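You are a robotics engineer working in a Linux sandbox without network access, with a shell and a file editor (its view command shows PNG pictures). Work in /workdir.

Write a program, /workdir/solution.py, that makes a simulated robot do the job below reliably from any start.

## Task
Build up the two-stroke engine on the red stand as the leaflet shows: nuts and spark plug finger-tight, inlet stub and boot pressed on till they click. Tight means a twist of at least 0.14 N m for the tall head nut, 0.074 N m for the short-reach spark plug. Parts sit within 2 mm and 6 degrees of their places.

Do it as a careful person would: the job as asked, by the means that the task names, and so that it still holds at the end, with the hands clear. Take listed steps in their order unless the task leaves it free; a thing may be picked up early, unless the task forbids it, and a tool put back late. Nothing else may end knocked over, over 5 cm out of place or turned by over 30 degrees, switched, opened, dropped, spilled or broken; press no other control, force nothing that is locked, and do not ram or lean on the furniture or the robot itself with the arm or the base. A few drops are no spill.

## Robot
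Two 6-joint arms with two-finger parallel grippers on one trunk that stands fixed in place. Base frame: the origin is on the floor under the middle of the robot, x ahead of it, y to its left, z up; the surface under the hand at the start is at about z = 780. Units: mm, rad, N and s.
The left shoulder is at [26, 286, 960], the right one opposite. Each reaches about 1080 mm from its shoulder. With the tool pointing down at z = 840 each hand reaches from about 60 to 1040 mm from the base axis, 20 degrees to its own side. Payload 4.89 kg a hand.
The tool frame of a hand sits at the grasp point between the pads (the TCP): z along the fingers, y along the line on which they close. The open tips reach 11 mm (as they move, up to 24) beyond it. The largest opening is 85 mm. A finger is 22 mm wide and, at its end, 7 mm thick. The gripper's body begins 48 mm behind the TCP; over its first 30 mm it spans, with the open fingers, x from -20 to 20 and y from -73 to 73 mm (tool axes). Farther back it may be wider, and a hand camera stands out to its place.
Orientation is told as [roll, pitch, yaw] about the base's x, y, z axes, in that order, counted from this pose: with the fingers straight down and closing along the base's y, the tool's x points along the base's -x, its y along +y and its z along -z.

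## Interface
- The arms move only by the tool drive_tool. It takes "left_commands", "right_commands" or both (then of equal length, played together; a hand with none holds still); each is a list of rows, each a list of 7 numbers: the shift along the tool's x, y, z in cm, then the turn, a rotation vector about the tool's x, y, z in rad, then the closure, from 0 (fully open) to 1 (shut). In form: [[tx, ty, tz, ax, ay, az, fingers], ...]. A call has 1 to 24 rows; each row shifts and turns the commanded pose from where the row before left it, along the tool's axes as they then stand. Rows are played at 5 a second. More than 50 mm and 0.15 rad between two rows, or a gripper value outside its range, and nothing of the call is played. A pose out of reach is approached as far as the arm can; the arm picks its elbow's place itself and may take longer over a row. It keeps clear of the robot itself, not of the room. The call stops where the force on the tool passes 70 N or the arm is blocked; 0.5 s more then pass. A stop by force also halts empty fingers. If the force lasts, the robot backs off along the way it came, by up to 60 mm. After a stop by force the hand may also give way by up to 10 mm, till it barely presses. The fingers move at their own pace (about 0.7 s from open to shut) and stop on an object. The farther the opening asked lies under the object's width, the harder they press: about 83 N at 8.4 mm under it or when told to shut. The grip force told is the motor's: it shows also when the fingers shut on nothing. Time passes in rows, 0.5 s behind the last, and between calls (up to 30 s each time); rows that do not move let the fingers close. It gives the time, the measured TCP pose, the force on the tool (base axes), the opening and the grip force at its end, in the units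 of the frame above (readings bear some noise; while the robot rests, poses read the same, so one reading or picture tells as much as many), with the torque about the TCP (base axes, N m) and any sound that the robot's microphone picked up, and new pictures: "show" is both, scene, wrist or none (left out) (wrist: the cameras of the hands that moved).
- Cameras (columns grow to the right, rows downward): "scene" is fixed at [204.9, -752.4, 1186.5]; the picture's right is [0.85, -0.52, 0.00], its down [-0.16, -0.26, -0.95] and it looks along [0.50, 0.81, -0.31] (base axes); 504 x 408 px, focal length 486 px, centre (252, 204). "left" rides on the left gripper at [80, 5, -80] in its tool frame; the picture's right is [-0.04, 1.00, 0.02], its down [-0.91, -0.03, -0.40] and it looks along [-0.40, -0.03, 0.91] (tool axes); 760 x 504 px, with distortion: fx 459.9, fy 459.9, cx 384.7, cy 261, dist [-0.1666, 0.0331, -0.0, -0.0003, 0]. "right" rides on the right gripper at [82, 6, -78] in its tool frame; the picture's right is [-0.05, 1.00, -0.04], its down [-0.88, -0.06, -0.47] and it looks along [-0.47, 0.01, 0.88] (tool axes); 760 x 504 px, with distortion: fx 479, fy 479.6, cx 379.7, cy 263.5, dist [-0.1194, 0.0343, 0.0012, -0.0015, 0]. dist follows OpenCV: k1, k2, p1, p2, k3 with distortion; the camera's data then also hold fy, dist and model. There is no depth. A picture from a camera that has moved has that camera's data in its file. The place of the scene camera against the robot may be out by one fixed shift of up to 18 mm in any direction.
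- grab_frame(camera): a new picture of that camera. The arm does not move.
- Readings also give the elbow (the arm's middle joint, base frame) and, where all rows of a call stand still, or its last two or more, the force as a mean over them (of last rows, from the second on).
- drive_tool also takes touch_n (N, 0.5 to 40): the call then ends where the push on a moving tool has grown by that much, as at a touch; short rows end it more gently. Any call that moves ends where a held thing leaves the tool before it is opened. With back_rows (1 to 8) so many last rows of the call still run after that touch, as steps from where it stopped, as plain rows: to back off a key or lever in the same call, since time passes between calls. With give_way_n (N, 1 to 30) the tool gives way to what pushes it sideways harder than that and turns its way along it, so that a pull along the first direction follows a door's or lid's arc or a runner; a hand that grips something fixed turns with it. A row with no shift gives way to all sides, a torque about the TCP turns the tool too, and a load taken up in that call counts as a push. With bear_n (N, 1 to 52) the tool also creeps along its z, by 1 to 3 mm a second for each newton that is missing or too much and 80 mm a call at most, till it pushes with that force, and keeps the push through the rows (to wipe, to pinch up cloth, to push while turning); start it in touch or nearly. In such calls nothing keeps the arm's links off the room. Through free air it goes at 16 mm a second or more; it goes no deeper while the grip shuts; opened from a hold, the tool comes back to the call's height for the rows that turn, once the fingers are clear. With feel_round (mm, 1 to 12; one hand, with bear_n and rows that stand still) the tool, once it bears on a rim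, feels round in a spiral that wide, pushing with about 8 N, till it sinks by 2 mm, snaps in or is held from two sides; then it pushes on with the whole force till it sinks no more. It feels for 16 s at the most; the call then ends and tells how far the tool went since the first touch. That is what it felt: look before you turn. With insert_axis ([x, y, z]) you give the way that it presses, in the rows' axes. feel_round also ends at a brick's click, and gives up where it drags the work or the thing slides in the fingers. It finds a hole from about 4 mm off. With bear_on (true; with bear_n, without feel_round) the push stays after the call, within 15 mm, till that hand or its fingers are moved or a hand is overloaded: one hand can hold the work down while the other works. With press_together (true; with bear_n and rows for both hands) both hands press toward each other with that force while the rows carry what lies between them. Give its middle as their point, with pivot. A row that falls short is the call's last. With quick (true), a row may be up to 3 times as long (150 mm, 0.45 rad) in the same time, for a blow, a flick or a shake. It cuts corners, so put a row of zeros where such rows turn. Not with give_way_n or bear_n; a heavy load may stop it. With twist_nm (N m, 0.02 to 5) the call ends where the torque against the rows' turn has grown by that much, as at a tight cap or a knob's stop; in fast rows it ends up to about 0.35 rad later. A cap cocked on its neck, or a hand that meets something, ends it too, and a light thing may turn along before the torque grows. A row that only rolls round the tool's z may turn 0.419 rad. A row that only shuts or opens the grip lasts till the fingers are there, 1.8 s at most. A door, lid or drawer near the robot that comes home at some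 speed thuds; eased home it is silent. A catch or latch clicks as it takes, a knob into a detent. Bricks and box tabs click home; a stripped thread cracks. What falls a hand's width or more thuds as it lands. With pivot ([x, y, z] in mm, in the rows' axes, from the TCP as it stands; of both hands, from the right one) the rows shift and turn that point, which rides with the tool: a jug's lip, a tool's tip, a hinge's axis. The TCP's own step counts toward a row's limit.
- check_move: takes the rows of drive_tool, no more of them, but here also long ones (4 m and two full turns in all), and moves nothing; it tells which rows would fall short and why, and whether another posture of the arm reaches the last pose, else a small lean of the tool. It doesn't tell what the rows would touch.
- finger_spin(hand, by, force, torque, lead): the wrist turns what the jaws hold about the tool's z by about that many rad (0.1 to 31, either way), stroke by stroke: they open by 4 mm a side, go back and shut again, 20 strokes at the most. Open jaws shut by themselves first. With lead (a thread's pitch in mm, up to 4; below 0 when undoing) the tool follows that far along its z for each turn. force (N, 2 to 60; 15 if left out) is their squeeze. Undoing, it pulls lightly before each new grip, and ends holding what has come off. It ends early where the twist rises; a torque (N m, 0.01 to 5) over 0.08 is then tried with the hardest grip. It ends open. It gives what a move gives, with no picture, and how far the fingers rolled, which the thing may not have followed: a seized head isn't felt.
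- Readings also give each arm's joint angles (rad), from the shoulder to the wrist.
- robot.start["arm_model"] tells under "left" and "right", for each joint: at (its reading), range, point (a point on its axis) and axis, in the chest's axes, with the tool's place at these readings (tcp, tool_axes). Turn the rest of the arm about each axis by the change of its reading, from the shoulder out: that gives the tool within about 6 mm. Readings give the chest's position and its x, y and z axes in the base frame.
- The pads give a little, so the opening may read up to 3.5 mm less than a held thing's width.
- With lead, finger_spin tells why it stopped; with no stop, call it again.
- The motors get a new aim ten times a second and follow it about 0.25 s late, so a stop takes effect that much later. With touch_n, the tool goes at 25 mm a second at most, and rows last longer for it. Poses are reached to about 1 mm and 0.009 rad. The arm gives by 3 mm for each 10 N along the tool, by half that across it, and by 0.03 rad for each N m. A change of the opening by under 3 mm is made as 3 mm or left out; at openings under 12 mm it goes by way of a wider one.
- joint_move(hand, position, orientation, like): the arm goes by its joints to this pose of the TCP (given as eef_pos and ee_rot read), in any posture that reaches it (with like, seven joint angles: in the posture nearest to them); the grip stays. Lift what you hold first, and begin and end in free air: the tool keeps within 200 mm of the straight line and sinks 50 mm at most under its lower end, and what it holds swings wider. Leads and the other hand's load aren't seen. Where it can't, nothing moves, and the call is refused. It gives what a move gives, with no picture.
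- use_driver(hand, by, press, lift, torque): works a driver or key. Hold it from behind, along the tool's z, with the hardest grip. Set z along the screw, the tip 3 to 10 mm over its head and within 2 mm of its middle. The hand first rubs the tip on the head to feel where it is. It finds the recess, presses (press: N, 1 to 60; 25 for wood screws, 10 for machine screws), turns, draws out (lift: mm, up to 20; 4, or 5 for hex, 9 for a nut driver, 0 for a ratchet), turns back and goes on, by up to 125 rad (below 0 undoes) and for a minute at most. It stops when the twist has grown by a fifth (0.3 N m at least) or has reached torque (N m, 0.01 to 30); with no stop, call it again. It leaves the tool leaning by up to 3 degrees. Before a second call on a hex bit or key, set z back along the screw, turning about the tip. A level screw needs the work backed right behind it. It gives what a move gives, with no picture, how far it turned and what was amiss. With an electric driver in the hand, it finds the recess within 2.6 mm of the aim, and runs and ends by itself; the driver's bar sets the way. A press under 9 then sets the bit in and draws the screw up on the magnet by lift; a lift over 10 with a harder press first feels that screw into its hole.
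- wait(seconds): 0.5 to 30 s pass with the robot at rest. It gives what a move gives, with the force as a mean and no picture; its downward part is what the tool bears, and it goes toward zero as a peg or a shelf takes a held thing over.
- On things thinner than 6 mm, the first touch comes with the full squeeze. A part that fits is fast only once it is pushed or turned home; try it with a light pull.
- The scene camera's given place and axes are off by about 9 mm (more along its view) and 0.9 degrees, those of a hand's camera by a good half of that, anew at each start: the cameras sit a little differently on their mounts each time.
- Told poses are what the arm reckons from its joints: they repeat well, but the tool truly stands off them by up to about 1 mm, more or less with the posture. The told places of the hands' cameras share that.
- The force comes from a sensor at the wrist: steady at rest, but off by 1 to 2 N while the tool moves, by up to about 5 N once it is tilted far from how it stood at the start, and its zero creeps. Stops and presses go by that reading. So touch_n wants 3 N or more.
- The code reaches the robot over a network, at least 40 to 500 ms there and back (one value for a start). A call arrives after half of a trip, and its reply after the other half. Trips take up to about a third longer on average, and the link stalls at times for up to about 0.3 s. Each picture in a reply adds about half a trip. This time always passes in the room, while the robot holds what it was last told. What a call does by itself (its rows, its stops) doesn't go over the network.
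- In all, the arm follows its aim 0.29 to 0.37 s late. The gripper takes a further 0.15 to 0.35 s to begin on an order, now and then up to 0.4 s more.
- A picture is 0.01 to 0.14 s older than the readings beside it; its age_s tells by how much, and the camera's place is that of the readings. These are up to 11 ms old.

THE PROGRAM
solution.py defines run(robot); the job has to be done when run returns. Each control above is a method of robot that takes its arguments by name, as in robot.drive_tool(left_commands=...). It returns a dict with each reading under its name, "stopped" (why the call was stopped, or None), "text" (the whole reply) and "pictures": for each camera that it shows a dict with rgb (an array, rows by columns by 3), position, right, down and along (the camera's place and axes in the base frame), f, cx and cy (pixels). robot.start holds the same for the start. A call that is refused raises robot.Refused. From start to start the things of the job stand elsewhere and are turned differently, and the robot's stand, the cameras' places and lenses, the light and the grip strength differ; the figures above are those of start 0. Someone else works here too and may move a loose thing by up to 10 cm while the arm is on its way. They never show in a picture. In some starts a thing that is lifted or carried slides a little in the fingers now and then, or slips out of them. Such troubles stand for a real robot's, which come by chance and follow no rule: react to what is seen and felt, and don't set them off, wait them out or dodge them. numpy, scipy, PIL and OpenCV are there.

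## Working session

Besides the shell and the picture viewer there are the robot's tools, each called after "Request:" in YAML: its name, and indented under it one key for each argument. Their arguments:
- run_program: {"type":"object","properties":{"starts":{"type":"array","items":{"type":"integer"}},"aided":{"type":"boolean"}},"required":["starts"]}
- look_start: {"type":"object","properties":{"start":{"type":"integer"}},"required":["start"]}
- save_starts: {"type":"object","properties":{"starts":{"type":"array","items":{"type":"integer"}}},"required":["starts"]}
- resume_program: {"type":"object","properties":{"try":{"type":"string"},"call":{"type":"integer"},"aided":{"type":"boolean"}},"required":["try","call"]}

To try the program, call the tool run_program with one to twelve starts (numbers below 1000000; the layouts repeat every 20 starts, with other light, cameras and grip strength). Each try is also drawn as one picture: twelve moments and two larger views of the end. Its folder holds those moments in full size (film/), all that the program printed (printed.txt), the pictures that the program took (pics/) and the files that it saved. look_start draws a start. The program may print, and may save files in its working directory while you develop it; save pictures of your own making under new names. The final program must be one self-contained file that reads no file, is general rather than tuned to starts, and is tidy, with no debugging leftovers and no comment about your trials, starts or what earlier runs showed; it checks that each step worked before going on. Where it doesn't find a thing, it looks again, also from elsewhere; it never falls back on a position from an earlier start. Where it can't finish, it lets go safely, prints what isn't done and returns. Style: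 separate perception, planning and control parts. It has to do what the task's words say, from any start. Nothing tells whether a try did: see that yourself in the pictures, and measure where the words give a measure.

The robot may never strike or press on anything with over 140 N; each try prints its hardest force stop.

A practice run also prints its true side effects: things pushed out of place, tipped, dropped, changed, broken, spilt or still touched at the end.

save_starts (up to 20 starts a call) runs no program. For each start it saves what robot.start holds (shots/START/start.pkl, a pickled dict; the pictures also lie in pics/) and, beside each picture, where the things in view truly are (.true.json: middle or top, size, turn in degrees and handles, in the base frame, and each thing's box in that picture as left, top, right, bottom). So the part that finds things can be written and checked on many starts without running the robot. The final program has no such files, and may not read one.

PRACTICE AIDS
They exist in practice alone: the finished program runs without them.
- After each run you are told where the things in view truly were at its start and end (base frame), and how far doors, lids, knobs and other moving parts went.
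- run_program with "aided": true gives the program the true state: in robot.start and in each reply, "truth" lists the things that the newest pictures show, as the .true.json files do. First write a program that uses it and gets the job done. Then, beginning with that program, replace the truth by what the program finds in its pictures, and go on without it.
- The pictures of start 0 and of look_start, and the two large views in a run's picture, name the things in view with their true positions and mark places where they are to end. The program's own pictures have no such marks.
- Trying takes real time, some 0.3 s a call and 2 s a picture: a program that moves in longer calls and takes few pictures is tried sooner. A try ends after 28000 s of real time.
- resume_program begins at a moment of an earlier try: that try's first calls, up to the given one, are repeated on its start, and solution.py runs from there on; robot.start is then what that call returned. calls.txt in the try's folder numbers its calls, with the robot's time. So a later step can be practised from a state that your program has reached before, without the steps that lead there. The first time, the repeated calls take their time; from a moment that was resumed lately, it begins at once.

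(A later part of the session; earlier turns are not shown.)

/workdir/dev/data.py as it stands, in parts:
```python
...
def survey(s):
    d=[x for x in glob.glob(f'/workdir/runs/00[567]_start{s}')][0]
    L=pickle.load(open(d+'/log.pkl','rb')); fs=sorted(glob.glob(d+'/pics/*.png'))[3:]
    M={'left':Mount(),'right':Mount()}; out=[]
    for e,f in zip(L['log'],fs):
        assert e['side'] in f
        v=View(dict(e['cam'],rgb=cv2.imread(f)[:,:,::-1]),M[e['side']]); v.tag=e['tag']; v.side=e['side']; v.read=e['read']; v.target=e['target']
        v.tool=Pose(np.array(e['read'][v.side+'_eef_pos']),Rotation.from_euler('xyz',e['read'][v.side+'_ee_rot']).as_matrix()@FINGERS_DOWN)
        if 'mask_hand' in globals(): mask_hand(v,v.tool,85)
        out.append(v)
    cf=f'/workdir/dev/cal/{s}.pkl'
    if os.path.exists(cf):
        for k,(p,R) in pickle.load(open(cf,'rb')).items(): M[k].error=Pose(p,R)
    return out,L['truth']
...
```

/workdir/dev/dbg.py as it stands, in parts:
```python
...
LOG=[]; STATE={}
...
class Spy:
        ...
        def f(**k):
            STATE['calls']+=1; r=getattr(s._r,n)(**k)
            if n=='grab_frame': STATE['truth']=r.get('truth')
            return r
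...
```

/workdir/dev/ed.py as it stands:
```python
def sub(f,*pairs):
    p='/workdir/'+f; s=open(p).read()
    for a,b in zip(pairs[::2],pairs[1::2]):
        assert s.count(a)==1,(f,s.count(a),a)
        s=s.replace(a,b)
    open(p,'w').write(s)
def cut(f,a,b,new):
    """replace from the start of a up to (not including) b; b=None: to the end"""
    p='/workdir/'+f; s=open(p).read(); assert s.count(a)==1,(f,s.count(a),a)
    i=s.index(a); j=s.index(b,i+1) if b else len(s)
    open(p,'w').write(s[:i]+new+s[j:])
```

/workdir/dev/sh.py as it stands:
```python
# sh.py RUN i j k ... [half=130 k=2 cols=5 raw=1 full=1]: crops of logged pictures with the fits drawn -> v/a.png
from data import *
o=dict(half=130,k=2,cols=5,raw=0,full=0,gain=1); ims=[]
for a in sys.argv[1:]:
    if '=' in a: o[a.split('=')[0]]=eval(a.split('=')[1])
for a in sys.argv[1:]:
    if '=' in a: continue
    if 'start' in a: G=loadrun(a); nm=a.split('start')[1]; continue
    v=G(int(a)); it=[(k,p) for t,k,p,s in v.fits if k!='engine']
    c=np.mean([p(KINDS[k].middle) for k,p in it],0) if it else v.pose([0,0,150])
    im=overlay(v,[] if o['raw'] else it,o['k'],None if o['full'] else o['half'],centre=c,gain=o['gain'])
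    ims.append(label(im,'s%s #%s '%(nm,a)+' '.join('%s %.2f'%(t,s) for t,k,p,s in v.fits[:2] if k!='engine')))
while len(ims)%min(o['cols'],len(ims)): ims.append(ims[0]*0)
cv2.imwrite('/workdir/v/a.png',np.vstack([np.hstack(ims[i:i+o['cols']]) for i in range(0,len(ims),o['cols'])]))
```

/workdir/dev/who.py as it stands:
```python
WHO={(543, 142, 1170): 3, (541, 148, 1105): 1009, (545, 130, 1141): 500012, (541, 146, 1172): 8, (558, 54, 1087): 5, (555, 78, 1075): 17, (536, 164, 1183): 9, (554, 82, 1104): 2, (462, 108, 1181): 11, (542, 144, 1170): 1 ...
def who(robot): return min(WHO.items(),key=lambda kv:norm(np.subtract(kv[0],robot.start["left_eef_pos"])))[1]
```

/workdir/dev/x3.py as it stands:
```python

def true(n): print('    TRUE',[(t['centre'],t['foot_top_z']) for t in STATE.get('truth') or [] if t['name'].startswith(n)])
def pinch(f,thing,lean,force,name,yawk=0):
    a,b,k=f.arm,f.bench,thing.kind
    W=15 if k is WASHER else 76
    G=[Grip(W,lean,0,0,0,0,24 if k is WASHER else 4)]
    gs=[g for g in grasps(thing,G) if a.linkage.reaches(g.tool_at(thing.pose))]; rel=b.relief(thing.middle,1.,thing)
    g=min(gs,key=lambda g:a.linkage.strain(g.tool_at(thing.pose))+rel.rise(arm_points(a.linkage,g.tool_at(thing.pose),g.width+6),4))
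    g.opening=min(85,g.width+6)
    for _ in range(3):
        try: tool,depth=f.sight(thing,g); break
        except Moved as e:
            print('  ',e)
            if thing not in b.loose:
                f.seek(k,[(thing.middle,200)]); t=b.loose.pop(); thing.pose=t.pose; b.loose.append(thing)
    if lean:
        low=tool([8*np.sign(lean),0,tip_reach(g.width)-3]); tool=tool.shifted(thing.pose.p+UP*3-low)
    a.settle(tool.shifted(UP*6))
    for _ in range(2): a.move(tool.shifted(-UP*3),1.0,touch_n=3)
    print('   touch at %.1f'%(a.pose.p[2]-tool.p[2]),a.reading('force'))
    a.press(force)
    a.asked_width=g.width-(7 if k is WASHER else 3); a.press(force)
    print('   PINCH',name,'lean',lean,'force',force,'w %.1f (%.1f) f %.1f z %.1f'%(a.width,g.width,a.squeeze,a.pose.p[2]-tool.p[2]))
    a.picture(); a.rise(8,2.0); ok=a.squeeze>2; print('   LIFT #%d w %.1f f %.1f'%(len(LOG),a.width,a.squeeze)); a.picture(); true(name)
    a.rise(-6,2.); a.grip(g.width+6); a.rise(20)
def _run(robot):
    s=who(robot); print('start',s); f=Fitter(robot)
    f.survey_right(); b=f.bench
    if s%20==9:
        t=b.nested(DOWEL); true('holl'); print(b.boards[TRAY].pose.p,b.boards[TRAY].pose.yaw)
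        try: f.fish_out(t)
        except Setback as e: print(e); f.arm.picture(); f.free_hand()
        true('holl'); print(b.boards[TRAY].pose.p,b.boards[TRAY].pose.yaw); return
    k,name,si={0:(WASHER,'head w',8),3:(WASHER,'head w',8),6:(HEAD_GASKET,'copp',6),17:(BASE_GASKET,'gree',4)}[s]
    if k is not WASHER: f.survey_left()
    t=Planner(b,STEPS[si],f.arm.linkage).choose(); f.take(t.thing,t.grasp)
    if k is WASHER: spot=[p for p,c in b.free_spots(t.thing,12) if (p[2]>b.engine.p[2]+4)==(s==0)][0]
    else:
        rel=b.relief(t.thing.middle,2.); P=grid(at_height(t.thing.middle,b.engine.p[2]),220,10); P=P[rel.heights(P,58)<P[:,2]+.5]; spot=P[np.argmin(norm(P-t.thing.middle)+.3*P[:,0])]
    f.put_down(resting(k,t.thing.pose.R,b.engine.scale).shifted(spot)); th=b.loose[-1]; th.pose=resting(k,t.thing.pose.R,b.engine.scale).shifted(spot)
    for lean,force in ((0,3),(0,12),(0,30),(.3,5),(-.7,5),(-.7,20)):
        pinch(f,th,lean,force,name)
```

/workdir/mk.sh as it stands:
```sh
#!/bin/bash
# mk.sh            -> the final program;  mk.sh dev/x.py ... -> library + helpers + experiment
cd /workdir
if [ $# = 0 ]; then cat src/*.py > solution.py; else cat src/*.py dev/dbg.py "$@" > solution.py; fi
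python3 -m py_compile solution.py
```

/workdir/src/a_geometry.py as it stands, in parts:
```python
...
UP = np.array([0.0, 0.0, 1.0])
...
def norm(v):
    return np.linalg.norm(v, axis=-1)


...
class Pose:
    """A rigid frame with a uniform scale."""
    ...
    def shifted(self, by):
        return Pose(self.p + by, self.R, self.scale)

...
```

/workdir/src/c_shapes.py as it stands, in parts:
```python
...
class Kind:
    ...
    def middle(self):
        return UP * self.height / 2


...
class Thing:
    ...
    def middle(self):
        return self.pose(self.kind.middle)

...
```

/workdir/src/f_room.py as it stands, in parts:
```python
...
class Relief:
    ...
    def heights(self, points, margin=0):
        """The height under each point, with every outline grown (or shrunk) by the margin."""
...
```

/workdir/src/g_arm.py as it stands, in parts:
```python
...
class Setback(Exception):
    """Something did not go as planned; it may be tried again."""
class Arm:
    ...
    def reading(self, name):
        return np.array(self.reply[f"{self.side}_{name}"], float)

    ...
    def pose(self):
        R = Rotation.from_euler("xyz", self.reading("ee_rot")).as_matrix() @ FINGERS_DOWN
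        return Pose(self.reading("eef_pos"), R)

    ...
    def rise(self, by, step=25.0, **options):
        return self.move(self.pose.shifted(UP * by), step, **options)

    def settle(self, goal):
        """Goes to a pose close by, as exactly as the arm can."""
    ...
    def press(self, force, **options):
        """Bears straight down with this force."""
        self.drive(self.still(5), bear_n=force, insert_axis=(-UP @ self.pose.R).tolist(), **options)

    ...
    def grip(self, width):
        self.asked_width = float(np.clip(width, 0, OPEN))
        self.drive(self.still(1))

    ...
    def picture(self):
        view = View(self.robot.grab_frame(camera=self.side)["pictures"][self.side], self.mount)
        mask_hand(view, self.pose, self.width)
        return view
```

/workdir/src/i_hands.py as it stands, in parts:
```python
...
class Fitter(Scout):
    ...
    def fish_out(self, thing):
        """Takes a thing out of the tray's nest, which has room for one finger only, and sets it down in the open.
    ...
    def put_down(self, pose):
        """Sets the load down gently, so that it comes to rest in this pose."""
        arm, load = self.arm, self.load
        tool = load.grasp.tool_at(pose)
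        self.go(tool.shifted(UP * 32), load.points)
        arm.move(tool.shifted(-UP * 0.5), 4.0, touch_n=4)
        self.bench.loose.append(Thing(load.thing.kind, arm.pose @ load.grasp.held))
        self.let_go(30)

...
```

Request:
run_program:
  starts: [9,0,6,17]
  aided: true

```text
start 9: the program ran to its end; ended at 108 s after 32 calls; force stops 0; side effects: none; picture: runs/024_start9/film.png
truly, at the start (base frame, mm): reed valve block middle [343.0, -225.0, 807.0], turned 154.0 degrees; green base gasket middle [350.0, 295.0, 803.0], turned -87.0 degrees; finned cylinder barrel middle [550.0, 289.0, 826.0], turned 22.0 degrees; copper head gasket middle [342.0, 425.0, 803.0], turned 113.0 degrees; cylinder head middle [485.0, 434.0, 810.0], turned -87.0 degrees; hollow dowel middle [538.0, -67.0, 794.0], turned -12.0 degrees; head washer middle [355.0, -51.0, 797.0], turned 97.0 degrees; hollow dowel middle [442.0, -107.0, 794.0], turned 149.0 degrees; head washer middle [355.0, -93.0, 797.0], turned 82.0 degrees; head washer middle [355.0, -137.0, 797.0], turned -95.0 degrees; rubber inlet stub middle [491.0, -140.0, 803.0], turned 94.0 degrees; tall head nut middle [414.0, -164.0, 794.0], turned 139.0 degrees; tall head nut middle [562.0, -170.0, 794.0], turned -48.0 degrees; tall head nut middle [497.0, -201.0, 794.0], turned -86.0 degrees; tall head nut middle [507.0, -258.0, 785.0], turned 100.0 degrees; short-reach spark plug middle [556.0, -245.0, 797.0], turned -23.0 degrees
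truly, at the end (base frame, mm): reed valve block middle [345.0, -223.0, 807.0], turned 153.0 degrees; green base gasket middle [350.0, 295.0, 803.0], turned -87.0 degrees; finned cylinder barrel middle [550.0, 289.0, 826.0], turned 22.0 degrees; copper head gasket middle [342.0, 425.0, 803.0], turned 113.0 degrees; cylinder head middle [485.0, 434.0, 810.0], turned -87.0 degrees; hollow dowel middle [541.0, -68.0, 795.0], turned -17.0 degrees; head washer middle [360.0, -49.0, 797.0], turned 96.0 degrees; hollow dowel middle [447.0, -106.0, 794.0], turned 148.0 degrees; head washer middle [359.0, -91.0, 797.0], turned 81.0 degrees; head washer middle [359.0, -135.0, 797.0], turned -96.0 degrees; rubber inlet stub middle [495.0, -140.0, 803.0], turned 93.0 degrees; tall head nut middle [415.0, -165.0, 794.0], turned -138.0 degrees; tall head nut middle [563.0, -173.0, 794.0], turned -133.0 degrees; tall head nut middle [497.0, -202.0, 794.0], turned -171.0 degrees; tall head nut middle [507.0, -258.0, 785.0], turned 100.0 degrees; short-reach spark plug middle [558.0, -246.0, 797.0], turned -23.0 degrees
start 9
  engine 0.82 [478.29 115.53 780.  ] y-86.6 t0.0 s 0.9626
  cal 6 825 0.18 [ 0.67 -0.99 -6.66] [ 2.54 -1.7  -0.66]
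  engine 0.79 [474.64 116.54 778.35] y-86.6 t0.0 s 0.9746
  cal 11 1573 0.22 [ 0.33 -0.84 -6.83] [ 2.35 -0.58 -1.73]
  engine 0.79 [474.67 116.57 778.57] y-86.5 t0.0 s 0.9748
  search do80 bo69 wa87 sp59 wa86 wa86 wa85 re78 in78 do73 nu56 nu54 nu53 nu51
    TRUE [([538.0, -67.0, 794.0], [787.0, 801.0]), ([442.0, -107.0, 794.0], [787.0, 801.0])]
[ 452.39 -131.66  778.57] -1.5633137264674941
      98 to5 d[ -0.2  -0.2 -28.8] F[-0.2 -0.2  0.9] Tz0.02 w22.4/0  
the fingers missed the dowel
    TRUE [([541.0, -68.0, 795.0], [786.0, 804.0]), ([447.0, -106.0, 794.0], [787.0, 801.0])]
[ 452.39 -131.66  778.57] -1.5633137264674941
                                                                                                                                                                                                                                                                                                                                                                                                                                                                                                                                                                                                                                                                                                                                                                                                                                                                                                                                                                                                                                                                                                                                                                                                                                                                                                                                                                                                                                                                                                                                                            
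END real 163 step None

start 0: the program crashed; ended at 255 s after 143 calls; force stops 0; side effects: none; picture: runs/024_start0/film.png
truly, at the start (base frame, mm): reed valve block middle [718.0, -296.0, 807.0], turned 49.0 degrees; green base gasket middle [505.0, 196.0, 805.0], turned -84.0 degrees; finned cylinder barrel middle [694.0, 203.0, 827.0], turned 115.0 degrees; copper head gasket middle [492.0, 323.0, 805.0], turned -73.0 degrees; cylinder head middle [610.0, 332.0, 812.0], turned -160.0 degrees; hollow dowel middle [523.0, -208.0, 795.0], turned -127.0 degrees; head washer middle [541.0, -138.0, 798.0], turned 108.0 degrees; hollow dowel middle [731.0, -113.0, 795.0], turned -176.0 degrees; head washer middle [544.0, -180.0, 798.0], turned 67.0 degrees; head washer middle [547.0, -222.0, 798.0], turned 98.0 degrees; head washer middle [549.0, -262.0, 798.0], turned 91.0 degrees; rubber inlet stub middle [614.0, -338.0, 795.0], turned 27.0 degrees; tall head nut middle [668.0, -314.0, 794.0], turned -6.0 degrees; tall head nut middle [607.0, -119.0, 795.0], turned -170.0 degrees; tall head nut middle [754.0, -249.0, 795.0], turned -152.0 degrees; tall head nut middle [665.0, -173.0, 795.0], turned -114.0 degrees
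truly, at the end (base frame, mm): reed valve block middle [720.0, -306.0, 807.0], turned 49.0 degrees; green base gasket middle [505.0, 196.0, 805.0], turned -84.0 degrees; finned cylinder barrel middle [694.0, 203.0, 827.0], turned 115.0 degrees; copper head gasket middle [492.0, 323.0, 805.0], turned -73.0 degrees; cylinder head middle [610.0, 332.0, 812.0], turned -160.0 degrees; hollow dowel middle [526.0, -217.0, 795.0], turned -128.0 degrees; head washer middle [544.0, -144.0, 798.0], turned 107.0 degrees; hollow dowel middle [735.0, -121.0, 795.0], turned -177.0 degrees; head washer middle [547.0, -186.0, 798.0], turned 67.0 degrees; head washer middle [550.0, -228.0, 798.0], turned 98.0 degrees; head washer middle [554.0, -151.0, 789.0], turned 137.0 degrees; rubber inlet stub middle [614.0, -343.0, 795.0], turned 27.0 degrees; tall head nut middle [670.0, -333.0, 789.0], turned -63.0 degrees; tall head nut middle [610.0, -128.0, 795.0], turned -170.0 degrees; tall head nut middle [756.0, -256.0, 795.0], turned -153.0 degrees; tall head nut middle [668.0, -181.0, 795.0], turned -116.0 degrees
rom its place
  search 
    again #34 0.21 [ 2.02 -8.64  0.  ] 0 deg
   the washer is gone from its place
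  search 
                                                                                                                                                                                                                                                                                                                                                                                                                                                                                                                                                                                                                                                                                                                                                                                                                                                                                                                                                                                                                                                                                                                                                                                                                                                                                                                                                                                                                                                                                                                                                            
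END real 548 step None
Traceback (most recent call last):
  File "solution.py", line 2119, in run
    try: _run(Spy(robot))
         ~~~~^^^^^^^^^^^^
  File "solution.py", line 2164, in _run
    pinch(f,th,lean,force,name)
    ~~~~~^^^^^^^^^^^^^^^^^^^^^^
  File "solution.py", line 2133, in pinch
    try: tool,depth=f.sight(thing,g); break
                    ~~~~~~~^^^^^^^^^
  File "solution.py", line 1754, in sight
    self.go(planned.shifted(UP * (depth + 14)))
    ~~~~~~~^^^^^^^^^^^^^^^^^^^^^^^^^^^^^^^^^^^^
  File "solution.py", line 1590, in go
    raise Setback("the hand does not get to its place")
<run_path>.Setback: the hand does not get to its place

start 6: the program crashed; ended at 180 s after 59 calls; force stops 0; side effects: te copper on the floor; picture: runs/024_start6/film.png
truly, at the start (base frame, mm): reed valve block middle [563.0, -161.0, 804.0], turned 179.0 degrees; green base gasket middle [413.0, 226.0, 801.0], turned -100.0 degrees; finned cylinder barrel middle [562.0, 153.0, 823.0], turned -168.0 degrees; copper head gasket middle [433.0, 342.0, 801.0], turned 64.0 degrees; cylinder head middle [552.0, 333.0, 808.0], turned 141.0 degrees; hollow dowel middle [478.0, -267.0, 791.0], turned 82.0 degrees; rubber inlet stub middle [527.0, -234.0, 800.0], turned 32.0 degrees; tall head nut middle [530.0, -361.0, 791.0], turned -7.0 degrees; tall head nut middle [484.0, -208.0, 791.0], turned -73.0 degrees; short-reach spark plug middle [574.0, -304.0, 794.0], turned 13.0 degrees; spark plug boot middle [500.0, -307.0, 794.0], turned -83.0 degrees; long paper towel middle [701.0, -428.0, 778.0], its own corners [[617.0, -341.0, 776.0], [591.0, -437.0, 776.0], [789.0, -473.0, 779.0], [732.0, -369.0, 779.0]], 100% lying open; stand-mounted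 crankcase middle [502.0, -6.0, 866.0], turned -97.0 degrees; creased paper towel middle [701.0, -493.0, 778.0], its own corners [[647.0, -432.0, 777.0], [660.0, -545.0, 777.0], [777.0, -551.0, 776.0], [774.0, -470.0, 777.0]], 100% lying open; flat paper towel middle [754.0, -383.0, 777.0], its own corners [[689.0, -279.0, 776.0], [641.0, -459.0, 776.0], [815.0, -468.0, 785.0], [869.0, -323.0, 776.0]], 100% lying open; crumpled tissue middle [790.0, -388.0, 785.0]
truly, at the end (base frame, mm): reed valve block middle [563.0, -161.0, 804.0], turned 179.0 degrees; green base gasket middle [413.0, 226.0, 801.0], turned -100.0 degrees; finned cylinder barrel middle [562.0, 153.0, 823.0], turned -168.0 degrees; copper head gasket middle [302.0, 382.0, -3.0], turned 23.0 degrees; cylinder head middle [552.0, 333.0, 808.0], turned 141.0 degrees; hollow dowel middle [478.0, -267.0, 791.0], turned 82.0 degrees; head washer middle [377.0, -158.0, 794.0], turned -109.0 degrees; hollow dowel middle [358.0, -318.0, 791.0], turned -57.0 degrees; head washer middle [371.0, -198.0, 794.0], turned 73.0 degrees; head washer middle [365.0, -240.0, 794.0], turned 72.0 degrees; head washer middle [359.0, -281.0, 794.0], turned -88.0 degrees; rubber inlet stub middle [527.0, -234.0, 800.0], turned 32.0 degrees; tall head nut middle [419.0, -245.0, 791.0], turned 110.0 degrees; tall head nut middle [441.0, -302.0, 791.0], turned -38.0 degrees; tall head nut middle [530.0, -361.0, 791.0], turned -7.0 degrees; tall head nut middle [484.0, -208.0, 791.0], turned -73.0 degrees
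0/0.0 a0.00 h0 p3.2 s0 open 8.0 fall 0.0
    again #23 0.80 [-0.17  0.12  0.  ] 0 deg
      169 to4 d[-0.2  0.1 -7.5] F[-0.1 -0.1  0. ] Tz0.02 w79.3/0  
    hand #24 0.79 [0.05 0.41 0.  ] [-0.  -0.   0.1] w71.5/29
      177 to4 d[  0.4   0.  -14.1] F[-0.5  0.   0. ] Tz0.03 w71.5/29  
      179 heard: thud
                                                                                                                                                                                                                                                                                                                                                                                                                                                                                                                                                                                                                                                                                                                                                                                                                                                                                                                                                                                                                                                                                                                                                                                                                                                                                                                                                                                                                                                                                                                                                            
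END real 268 step None
Traceback (most recent call last):
  File "solution.py", line 2119, in run
    try: _run(Spy(robot))
         ~~~~^^^^^^^^^^^^
  File "solution.py", line 2164, in _run
    pinch(f,th,lean,force,name)
    ~~~~~^^^^^^^^^^^^^^^^^^^^^^
  File "solution.py", line 2130, in pinch
    g=min(gs,key=lambda g:a.linkage.strain(g.tool_at(thing.pose))+rel.rise(arm_points(a.linkage,g.tool_at(thing.pose),g.width+6),4))
ValueError: min() iterable argument is empty

start 17: the program crashed; ended at 261 s after 111 calls; force stops 0; side effects: te gasket on the floor; picture: runs/024_start17/film.png
truly, at the start (base frame, mm): reed valve block middle [741.0, -315.0, 804.0], turned 79.0 degrees; green base gasket middle [670.0, 124.0, 797.0], turned -100.0 degrees; finned cylinder barrel middle [793.0, 103.0, 822.0], turned -133.0 degrees; copper head gasket middle [692.0, 237.0, 797.0], turned -129.0 degrees; cylinder head middle [814.0, 216.0, 805.0], turned -100.0 degrees; hollow dowel middle [705.0, -485.0, 789.0], turned -14.0 degrees; head washer middle [565.0, -269.0, 792.0], turned 60.0 degrees; hollow dowel middle [526.0, -445.0, 789.0], turned -49.0 degrees; head washer middle [556.0, -313.0, 792.0], turned -82.0 degrees; head washer middle [548.0, -357.0, 792.0], turned 69.0 degrees; head washer middle [539.0, -402.0, 792.0], turned 67.0 degrees; rubber inlet stub middle [595.0, -452.0, 798.0], turned 161.0 degrees; tall head nut middle [667.0, -398.0, 789.0], turned 31.0 degrees; tall head nut middle [634.0, -470.0, 789.0], turned 147.0 degrees; tall head nut middle [519.0, -384.0, 789.0], turned -69.0 degrees; tall head nut middle [678.0, -430.0, 789.0], turned 44.0 degrees
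truly, at the end (base frame, mm): reed valve block middle [741.0, -315.0, 804.0], turned 79.0 degrees; green base gasket middle [411.0, 136.0, -7.0], turned -39.0 degrees; finned cylinder barrel middle [793.0, 103.0, 822.0], turned -133.0 degrees; copper head gasket middle [692.0, 237.0, 797.0], turned -129.0 degrees; cylinder head middle [814.0, 216.0, 805.0], turned -100.0 degrees; hollow dowel middle [705.0, -485.0, 789.0], turned -14.0 degrees; head washer middle [565.0, -269.0, 792.0], turned 60.0 degrees; hollow dowel middle [526.0, -445.0, 789.0], turned -49.0 degrees; head washer middle [556.0, -313.0, 792.0], turned -82.0 degrees; head washer middle [548.0, -357.0, 792.0], turned 69.0 degrees; head washer middle [539.0, -402.0, 792.0], turned 67.0 degrees; rubber inlet stub middle [595.0, -452.0, 798.0], turned 161.0 degrees; tall head nut middle [667.0, -398.0, 789.0], turned 31.0 degrees; tall head nut middle [634.0, -470.0, 789.0], turned 147.0 degrees; tall head nut middle [519.0, -384.0, 789.0], turned -69.0 degrees; tall head nut middle [678.0, -430.0, 789.0], turned 44.0 degrees
1.6] Tz0.00 w77.3/4  
      203 heard: thud
    again #25 0.04 [ 4.74 12.14  0.  ] 1 deg
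   the base gasket is gone from its place
  search ba2
    again #30 0.00 [-0.27  0.7   0.  ] 0 deg
   the base gasket is gone from its place
  search 
    again #35 0.13 [0.58 2.29 0.  ] 1 deg
   the base gasket is gone from its place
  search ba13
                                                                                                                                                                                                                                                                                                                                                                                                                                                                                                                                                                                                                                                                                                                                                                                                                                                                                                                                                                                                                                                                                                                                                                                                                                                                                                                                                                                                                                                                                                                                                            
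END real 357 step None
Traceback (most recent call last):
  File "solution.py", line 2119, in run
    try: _run(Spy(robot))
         ~~~~^^^^^^^^^^^^
  File "solution.py", line 2164, in _run
    pinch(f,th,lean,force,name)
    ~~~~~^^^^^^^^^^^^^^^^^^^^^^
  File "solution.py", line 2140, in pinch
    a.settle(tool.shifted(UP*6))
             ^^^^
UnboundLocalError: cannot access local variable 'tool' where it is not associated with a value
```

```bash
cd /workdir; sed -n '8,70p' runs/024_start0/printed.txt | grep -v TRUE | sed 's/^ *//; s/  */ /g' | cut -c1-110; grep -E "light|levels" runs/024_start17/printed.txt; cd dev; python3 sh.py 024_start9 11 full=1 k=1
```

```text
plan seat [ 549. -263. 797.] 0.3/0.3 a0.00 h0 p2 s0 open 8.0 fall 0.0
again #11 0.73 [0.48 0.67 0. ] 0 deg
87 to4 d[-0.4 0.8 -6.3] F[-0.3 -0.1 0.4] Tz0.02 w22.1/0 
hand #12 0.67 [-0.01 0.02 -1.73] [-1.3 0.1 -1.1] w14.0/53
96 to4 d[ -0.3 -0.6 -28.1] F[-0.4 -0.2 1. ] Tz0.02 w14.0/53 STOP 
again #13 0.78 [ 0.85 -1.04 0. ] 0 deg
106 to3 d[ 1.3 0.5 -4.8] F[-0.5 -0.1 1.1] Tz0.02 w18.7/0 STOP 
108 to3 d[-0.4 -0.5 0. ] F[-0.6 0.1 0.6] Tz0.02 w18.7/0 STOP 
touch at 0.2 [-0.6 0.1 0.6]
109 be3 d[0. 0. 0.] F[-0.8 -0.1 2.8] Tz0.02 w18.7/0 
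111 be3 d[-0.3 0.5 1.4] F[-0.3 -0.3 1.3] Tz0.02 w12.0/0 the held thing left the tool; the commanded pose is no
PINCH head w lean 0 force 3 w 12.0 (14.2) f 0.4 z 1.6
LIFT #15 w 6.0 f 0.1
again #16 0.79 [ 1.08 -3.8 0. ] 0 deg
124 to3 d[ 0.1 0.2 -6.1] F[-0.4 0. 1.1] Tz0.04 w20.0/0 STOP 
126 to3 d[ 0.4 -1.1 0. ] F[-0.5 0.3 0.6] Tz0.03 w20.0/0 STOP 
touch at 0.0 [-0.5 0.3 0.6]
127 be12 d[0.4 0.1 0. ] F[-2.9 -0.1 11.9] Tz0.04 w20.0/0 
134 be12 d[0.3 0.5 1.5] F[-0.1 0.4 12.9] Tz0.03 w6.8/0 
PINCH head w lean 0 force 12 w 6.8 (14.2) f 0.1 z 1.5
LIFT #18 w 7.3 f 0.1
again #19 0.77 [ 0.55 -0.43 0. ] 0 deg
147 to3 d[-0.1 0. -6.5] F[-0.1 0.1 0.5] Tz0.04 w20.0/0 STOP 
149 to3 d[-0.1 0. 0. ] F[-0.3 0. 0.6] Tz0.03 w20.0/0 STOP 
touch at 0.0 [-0.3 0. 0.6]
150 be30 d[ 1. 0.2 -0.1] F[-3.8 -0.2 29.2] Tz0.02 w20.3/2 
157 be30 d[1.3 0.1 1.5] F[-1.2 0.3 30. ] Tz0.01 w6.5/0 
PINCH head w lean 0 force 30 w 6.5 (14.2) f 0.2 z 1.4
LIFT #21 w 6.0 f 0.0
again #22 0.73 [1.7 7.22 0. ] 0 deg
the washer has moved
again #23 0.75 [0.08 0.31 0. ] 0 deg
174 to3 d[-0.4 0.1 -5.7] F[-0.3 0.3 1.1] Tz0.02 w20.3/0 STOP 
175 to3 d[-0.2 -0.1 0. ] F[-0.6 0.1 1.5] Tz0.03 w20.3/0 STOP 
touch at 0.6 [-0.6 0.1 1.5]
176 be5 d[0. 0. 0.] F[-1.1 -0.3 5.1] Tz0.05 w20.3/0 
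179 be5 d[0.3 0. 1.5] F[-0.5 0.3 2.4] Tz0.02 w6.5/0 the held thing left the tool; the commanded pose is now th
PINCH head w lean 0.3 force 5 w 6.5 (14.2) f 0.3 z 2.1
LIFT #25 w 6.5 f 0.1
again #26 0.64 [ 0.22 -3.76 0. ] 0 deg
193 to3 d[ 0.3 -1. -4.1] F[-0.7 0. 1.6] Tz-0.08 w20.3/0 STOP 
194 to3 d[0.3 0. 0. ] F[-0.6 -0.5 0.8] Tz-0.10 w20.3/0 STOP 
touch at 1.5 [-0.6 -0.5 0.8]
196 be5 d[ 0. 0. -0.1] F[-1.2 -0.7 3.9] Tz-0.07 w20.3/0 
198 be5 d[0.6 0.3 0.1] F[-0.7 -0.2 1. ] Tz-0.07 w6.8/0 the held thing left the tool; the commanded pose is now
PINCH head w lean -0.7 force 5 w 6.8 (14.2) f 0.1 z 1.5
LIFT #28 w 6.8 f 0.0
again #29 0.07 [-3.94 3.91 0. ] 0 deg
the washer is gone from its place
search 
again #34 0.21 [ 2.02 -8.64 0. ] 0 deg
the washer is gone from its place
search 

END real 548 step None
Traceback (most recent call last):
File "<frozen runpy>", line 203, in _run_module_as_main
File "<frozen runpy>", line 88, in _run_code
    light w 77.3 asked 76.6 reads 77.6 f 4.0
    levels 77.3:0.8 76.7:3.7 76.6:3.6 76.6:4.0
```

View /workdir/v/a.png

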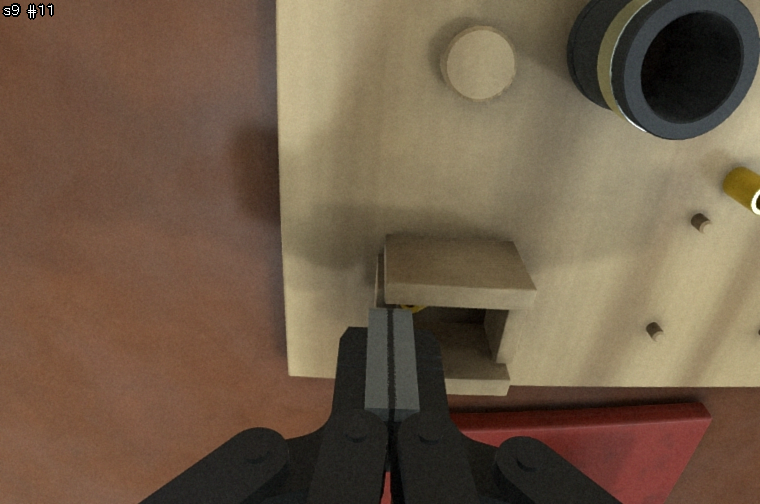

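```bash
cd /workdir/dev; cat > /tmp/e.py <<'EOF'
import sys; sys.path.insert(0,'/workdir/dev')
from ed import *
sub('src/i_hands.py','''        arm.move(tool.shifted(-UP * 0.5), 4.0, touch_n=4)
''','''        if not arm.move(tool.shifted(-UP * 4), 4.0, touch_n=4):
            raise Setback(f"there is nothing to set the {load.thing.kind.name} on")
''')
cut('dev/x3.py',"    a.settle(tool.shifted(UP*6))","def _run","""    a.grip(g.width+3.5); a.settle(tool.shifted(UP*6))
    a.move(tool.shifted(-UP*3),1.0,touch_n=3)
    if force>3: a.press(force,bear_on=False)
    z=a.pose.p[2]; o=[]
    for d in np.arange(0,3,.3):
        a.grip(g.width-d); o.append('%.1f:%.1f/%.0f'%(d,a.width,a.squeeze))
        if a.squeeze>hold or a.pose.p[2]>z+.8: break
        a.grip(g.width+3.5)
    print('   PINCH',name,'lean',lean,'force',force,'W %.1f z %.1f'%(g.width,a.pose.p[2]-z),a.reading('force'),*o)
    a.rise(8,2.0); print('   LIFT #%d w %.1f f %.1f'%(len(LOG),a.width,a.squeeze)); a.picture(); true(name)
    if a.squeeze>1.5:
        a.rise(100); a.rise(-100); print('   after carry w %.1f f %.1f'%(a.width,a.squeeze))
    a.rise(-6,2.); a.grip(g.width+6); a.rise(20)
""")
sub('dev/x3.py','name,yawk=0','hold,name',"a.press(force,bear_on=False)","a.press(force)","print('    TRUE',[(t['centre'],t['foot_top_z']) for t in STATE.get('truth') or [] if t['name'].startswith(n)])","print('    TRUE',[(t['centre'],t['foot_top_z']) for t in STATE.get('truth') or [] if t['name'].startswith(n) and norm(np.array(t['centre'])-STATE['f'].arm.pose.p)<62])",
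"        try: f.fish_out(t)\n","""        mv=f.arm.move
        def move(goal,step=45.,**k):
            if step>2: return mv(goal,step,**k)
            s=f.arm.pose
            for u in np.arange(1,7)/6 if step==2 else (.5,1):
                mv(Pose(s.p+u*(goal.p-s.p),goal.R),step); f.arm.picture(); print(len(LOG)-1,f.arm.pose.p,f.arm.reading('force'),f.arm.width,end=''); true('holl')
        f.arm.move=move
        try: f.fish_out(t)
""","P=P[rel.heights(P,58)<P[:,2]+.5]; spot=P[np.argmin(norm(P-t.thing.middle)+.3*P[:,0])]","P=P[(rel.heights(P,58)<P[:,2]+.5)&(P[:,0]>t.thing.middle[0]+20)]; spot=P[np.argmin(norm(P-t.thing.middle))]",
"""    for lean,force in ((0,3),(0,12),(0,30),(.3,5),(-.7,5),(-.7,20)):
        pinch(f,th,lean,force,name)""","""    for lean,force,hold in ((0,3,1.5),(0,10,1.5),(0,10,10),(0,30,5),(.25,10,1.5),(-.7,6,1.5)):
        pinch(f,th,lean,force,hold,name)""")
EOF
python3 /tmp/e.py; sed -i 's/17:(BASE/5:(BASE/' x3.py; cd ..; ./mk.sh dev/who.py dev/x3.py
```

```text
(no output)
```

Request:
run_program:
  starts: [9,0,6]
  aided: true

```text
start 9: the program ran to its end; ended at 117 s after 46 calls; force stops 0; side effects: none; picture: runs/025_start9/film.png
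truly, at the start (base frame, mm): reed valve block middle [343.0, -225.0, 807.0], turned 154.0 degrees; green base gasket middle [350.0, 295.0, 803.0], turned -87.0 degrees; finned cylinder barrel middle [550.0, 289.0, 826.0], turned 22.0 degrees; copper head gasket middle [342.0, 425.0, 803.0], turned 113.0 degrees; cylinder head middle [485.0, 434.0, 810.0], turned -87.0 degrees; hollow dowel middle [538.0, -67.0, 794.0], turned -12.0 degrees; head washer middle [355.0, -51.0, 797.0], turned 97.0 degrees; hollow dowel middle [442.0, -107.0, 794.0], turned 149.0 degrees; head washer middle [355.0, -93.0, 797.0], turned 82.0 degrees; head washer middle [355.0, -137.0, 797.0], turned -95.0 degrees; rubber inlet stub middle [491.0, -140.0, 803.0], turned 94.0 degrees; tall head nut middle [414.0, -164.0, 794.0], turned 139.0 degrees; tall head nut middle [562.0, -170.0, 794.0], turned -48.0 degrees; tall head nut middle [497.0, -201.0, 794.0], turned -86.0 degrees; tall head nut middle [507.0, -258.0, 785.0], turned 100.0 degrees; short-reach spark plug middle [556.0, -245.0, 797.0], turned -23.0 degrees
truly, at the end (base frame, mm): reed valve block middle [346.0, -222.0, 807.0], turned 153.0 degrees; green base gasket middle [350.0, 295.0, 803.0], turned -87.0 degrees; finned cylinder barrel middle [550.0, 289.0, 826.0], turned 22.0 degrees; copper head gasket middle [342.0, 425.0, 803.0], turned 113.0 degrees; cylinder head middle [485.0, 434.0, 810.0], turned -87.0 degrees; hollow dowel middle [542.0, -67.0, 795.0], turned -18.0 degrees; hollow dowel middle [448.0, -106.0, 794.0], turned 148.0 degrees; head washer middle [360.0, -91.0, 797.0], turned 81.0 degrees; head washer middle [360.0, -134.0, 797.0], turned -96.0 degrees; rubber inlet stub middle [495.0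, -140.0, 803.0], turned 93.0 degrees; tall head nut middle [416.0, -165.0, 794.0], turned -138.0 degrees; tall head nut middle [564.0, -174.0, 794.0], turned -133.0 degrees; tall head nut middle [497.0, -202.0, 794.0], turned -171.0 degrees; tall head nut middle [507.0, -258.0, 785.0], turned 100.0 degrees; short-reach spark plug middle [558.0, -246.0, 797.0], turned -24.0 degrees; spark plug boot middle [437.0, -218.0, 797.0], turned -108.0 degrees
nu38
    TRUE []
[ 452.36 -131.7   778.41] -1.5634467581118083
      97 to5 d[ -0.1  -0.4 -28.7] F[0.2 0.  0.8] Tz0.02 w21.6/0  
11 [544.3 -60.8 812.9] [-0.5  0.1  0.5] 21.6    TRUE [([539.0, -67.0, 794.0], [787.0, 801.0])]
12 [546.4 -60.7 812.2] [-2.   0.5  0.5] 21.6    TRUE [([541.0, -67.0, 794.0], [787.0, 801.0])]
13 [547.8 -60.5 815.6] [-0.5 -0.4  0.1] 21.6    TRUE [([542.0, -67.0, 794.0], [787.0, 801.0])]
14 [547.6 -60.5 819.5] [-0.4 -0.5  0.2] 21.6    TRUE [([542.0, -67.0, 794.0], [787.0, 801.0])]
15 [548.1 -61.1 822.4] [-1.  -0.3 -0.2] 21.6    TRUE [([542.0, -67.0, 796.0], [787.0, 804.0])]
16 [550.7 -60.5 826.7] [-0.7  0.   0. ] 21.6    TRUE [([542.0, -67.0, 795.0], [787.0, 804.0])]
17 [550.4 -60.5 830. ] [-0.3 -0.5 -0.5] 21.6    TRUE [([542.0, -67.0, 795.0], [787.0, 804.0])]
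18 [551.2 -61.1 833.7] [-0.2 -0.1  0.1] 21.6    TRUE [([542.0, -67.0, 795.0], [787.0, 804.0])]
the fingers missed the dowel
    TRUE []
[ 452.36 -131.7   778.41] -1.5634467581118083
                                                                                                                                                                                                                                                                                                                                                                                                                                                                                                                                                                                                                                                                                                                                                                                                                                                                                                                                                                                                                                                                                                                                                                                                                                                                                                                                                                                                                                                                                                                                                            
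END real 166 step None

start 0: the program ran to its end; ended at 313 s after 199 calls; force stops 0; side effects: none; picture: runs/025_start0/film.png
truly, at the start (base frame, mm): reed valve block middle [718.0, -296.0, 807.0], turned 49.0 degrees; green base gasket middle [505.0, 196.0, 805.0], turned -84.0 degrees; finned cylinder barrel middle [694.0, 203.0, 827.0], turned 115.0 degrees; copper head gasket middle [492.0, 323.0, 805.0], turned -73.0 degrees; cylinder head middle [610.0, 332.0, 812.0], turned -160.0 degrees; hollow dowel middle [523.0, -208.0, 795.0], turned -127.0 degrees; head washer middle [541.0, -138.0, 798.0], turned 108.0 degrees; hollow dowel middle [731.0, -113.0, 795.0], turned -176.0 degrees; head washer middle [544.0, -180.0, 798.0], turned 67.0 degrees; head washer middle [547.0, -222.0, 798.0], turned 98.0 degrees; head washer middle [549.0, -262.0, 798.0], turned 91.0 degrees; rubber inlet stub middle [614.0, -338.0, 795.0], turned 27.0 degrees; tall head nut middle [668.0, -314.0, 794.0], turned -6.0 degrees; tall head nut middle [607.0, -119.0, 795.0], turned -170.0 degrees; tall head nut middle [754.0, -249.0, 795.0], turned -152.0 degrees; tall head nut middle [665.0, -173.0, 795.0], turned -114.0 degrees
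truly, at the end (base frame, mm): reed valve block middle [721.0, -291.0, 807.0], turned 49.0 degrees; green base gasket middle [505.0, 196.0, 805.0], turned -84.0 degrees; finned cylinder barrel middle [694.0, 203.0, 827.0], turned 115.0 degrees; copper head gasket middle [492.0, 323.0, 805.0], turned -73.0 degrees; cylinder head middle [610.0, 332.0, 812.0], turned -160.0 degrees; hollow dowel middle [527.0, -202.0, 795.0], turned -127.0 degrees; head washer middle [544.0, -132.0, 798.0], turned 108.0 degrees; hollow dowel middle [734.0, -108.0, 795.0], turned -176.0 degrees; head washer middle [547.0, -174.0, 798.0], turned 67.0 degrees; head washer middle [550.0, -215.0, 798.0], turned 98.0 degrees; head washer middle [646.0, -236.0, 789.0], turned 93.0 degrees; rubber inlet stub middle [614.0, -338.0, 795.0], turned 27.0 degrees; tall head nut middle [671.0, -312.0, 794.0], turned -8.0 degrees; tall head nut middle [610.0, -114.0, 795.0], turned -170.0 degrees; tall head nut middle [757.0, -243.0, 795.0], turned -152.0 degrees; tall head nut middle [668.0, -168.0, 795.0], turned -114.0 degrees
1.2:13.3/0 1.5:12.7/0 1.8:12.0/0
   LIFT #20 w 12.0 f 0.5
    TRUE [([647.0, -235.0, 789.0], [788.0, 790.0])]
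    again #21 0.75 [ 2.15 -0.34  0.  ] 0 deg
      234 to3 d[ 0.2 -0.1 -5.4] F[-0.5  0.4  1.4] Tz0.02 w17.2/0 STOP 
      236 be10 d[0. 0. 0.] F[-2.1  0.   9.8] Tz0.02 w17.2/0  
   PINCH head w lean 0.25 force 10 W 14.2 z 0.3 [-0.8 -0.1  0.5] 0.0:14.0/0 0.3:14.0/0 0.6:14.0/0 0.9:13.3/0 1.2:13.3/0 1.5:13.3/0 1.8:12.0/0 2.1:12.0/0 2.4:12.0/0 2.7:11.2/0
   LIFT #22 w 17.9 f 0.1
    TRUE [([650.0, -236.0, 789.0], [788.0, 790.0])]
    again #23 0.65 [ 3.71 -0.23  0.  ] 0 deg
      279 to3 d[ 0.1  0.1 -3.7] F[-0.6 -0.7  1.3] Tz-0.11 w17.9/0 STOP 
      281 be6 d[ 0.1  0.  -0.1] F[-1.4 -1.1  6.3] Tz-0.13 w17.9/0  
   PINCH head w lean -0.7 force 6 W 14.2 z 0.2 [-1.  -0.6  0.5] 0.0:14.0/0 0.3:14.0/0 0.6:14.0/0 0.9:13.3/0 1.2:13.3/0 1.5:13.3/0 1.8:12.0/0 2.1:12.0/0 2.4:12.0/0 2.7:10.9/0
   LIFT #24 w 17.9 f 0.1
    TRUE [([646.0, -236.0, 789.0], [788.0, 790.0])]
                                                                                                                                                                                                                                                                                                                                                                                                                                                                                                                                                                                                                                                                                                                                                                                                                                                                                                                                                                                                                                                                                                                                                                                                                                                                                                                                                                                                                                                                                                                                                            
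END real 942 step None

start 6: the program ran to its end; ended at 306 s after 148 calls; force stops 0; side effects: none; picture: runs/025_start6/film.png
truly, at the start (base frame, mm): reed valve block middle [563.0, -161.0, 804.0], turned 179.0 degrees; green base gasket middle [413.0, 226.0, 801.0], turned -100.0 degrees; finned cylinder barrel middle [562.0, 153.0, 823.0], turned -168.0 degrees; copper head gasket middle [433.0, 342.0, 801.0], turned 64.0 degrees; cylinder head middle [552.0, 333.0, 808.0], turned 141.0 degrees; hollow dowel middle [478.0, -267.0, 791.0], turned 82.0 degrees; rubber inlet stub middle [527.0, -234.0, 800.0], turned 32.0 degrees; tall head nut middle [530.0, -361.0, 791.0], turned -7.0 degrees; tall head nut middle [484.0, -208.0, 791.0], turned -73.0 degrees; short-reach spark plug middle [574.0, -304.0, 794.0], turned 13.0 degrees; spark plug boot middle [500.0, -307.0, 794.0], turned -83.0 degrees; long paper towel middle [701.0, -428.0, 778.0], its own corners [[617.0, -341.0, 776.0], [591.0, -437.0, 776.0], [789.0, -473.0, 779.0], [732.0, -369.0, 779.0]], 100% lying open; stand-mounted crankcase middle [502.0, -6.0, 866.0], turned -97.0 degrees; creased paper towel middle [701.0, -493.0, 778.0], its own corners [[647.0, -432.0, 777.0], [660.0, -545.0, 777.0], [777.0, -551.0, 776.0], [774.0, -470.0, 777.0]], 100% lying open; flat paper towel middle [754.0, -383.0, 777.0], its own corners [[689.0, -279.0, 776.0], [641.0, -459.0, 776.0], [815.0, -468.0, 785.0], [869.0, -323.0, 776.0]], 100% lying open; crumpled tissue middle [790.0, -388.0, 785.0]
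truly, at the end (base frame, mm): reed valve block middle [563.0, -161.0, 804.0], turned 179.0 degrees; green base gasket middle [413.0, 226.0, 801.0], turned -100.0 degrees; finned cylinder barrel middle [562.0, 153.0, 823.0], turned -168.0 degrees; copper head gasket middle [470.0, 470.0, 777.0], turned 65.0 degrees; cylinder head middle [552.0, 333.0, 808.0], turned 141.0 degrees; hollow dowel middle [478.0, -267.0, 791.0], turned 82.0 degrees; head washer middle [377.0, -158.0, 794.0], turned -109.0 degrees; hollow dowel middle [358.0, -318.0, 791.0], turned -57.0 degrees; head washer middle [371.0, -198.0, 794.0], turned 73.0 degrees; head washer middle [365.0, -240.0, 794.0], turned 72.0 degrees; head washer middle [359.0, -281.0, 794.0], turned -88.0 degrees; rubber inlet stub middle [527.0, -234.0, 800.0], turned 32.0 degrees; tall head nut middle [419.0, -245.0, 791.0], turned 110.0 degrees; tall head nut middle [441.0, -302.0, 791.0], turned -38.0 degrees; tall head nut middle [530.0, -361.0, 791.0], turned -7.0 degrees; tall head nut middle [484.0, -208.0, 791.0], turned -73.0 degrees
[ 5.92 -0.64  0.  ] 0 deg
   the head gasket has moved
    again #34 0.86 [0.15 0.22 0.  ] 0 deg
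      275 to3 d[ 1.   0.  -6.6] F[0.1 0.7 0.4] Tz0.05 w74.9/0 STOP 
      276 be10 d[ 0.2 -0.1 -0.2] F[-0.6  0.6 10.4] Tz0.06 w75.7/4  
      278  d[-0.6 -0.1  1.8] F[0.8 1.5 1.5] Tz0.06 w70.5/0 the held thing left the tool; the commanded pose is now the measured o 
   PINCH copp lean 0.25 force 10 W 71.5 z 1.8 [0.8 1.5 1.5] 0.0:70.5/0
   LIFT #35 w 70.5 f 0.0
    TRUE [([470.0, 470.0, 777.0], [776.0, 777.0])]
    again #36 0.87 [0.46 0.1  0.  ] 0 deg
      297 to3 d[-0.3  0.1 -5.8] F[ 1.9 -2.2  2. ] Tz-0.01 w74.4/0 STOP 
      299 be6 d[ 0.   0.  -0.1] F[ 0.9 -1.8  7.6] Tz0.00 w74.4/0  
   PINCH copp lean -0.7 force 6 W 71.5 z 0.8 [ 2.3 -3.2  9.7] 0.0:71.2/3
      302  d[-0.8 -0.5  5. ] F[ 1.3 -2.6  1.3] Tz-0.09 w70.5/0 the held thing left the tool; the commanded pose is now the measured o 
   LIFT #37 w 70.5 f 0.0
    TRUE [([470.0, 470.0, 777.0], [776.0, 777.0])]
                                                                                                                                                                                                                                                                                                                                                                                                                                                                                                                                                                                                                                                                                                                                                                                                                                                                                                                                                                                                                                                                                                                                                                                                                                                                                                                                                                                                                                                                                                                                                            
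END real 384 step None
```

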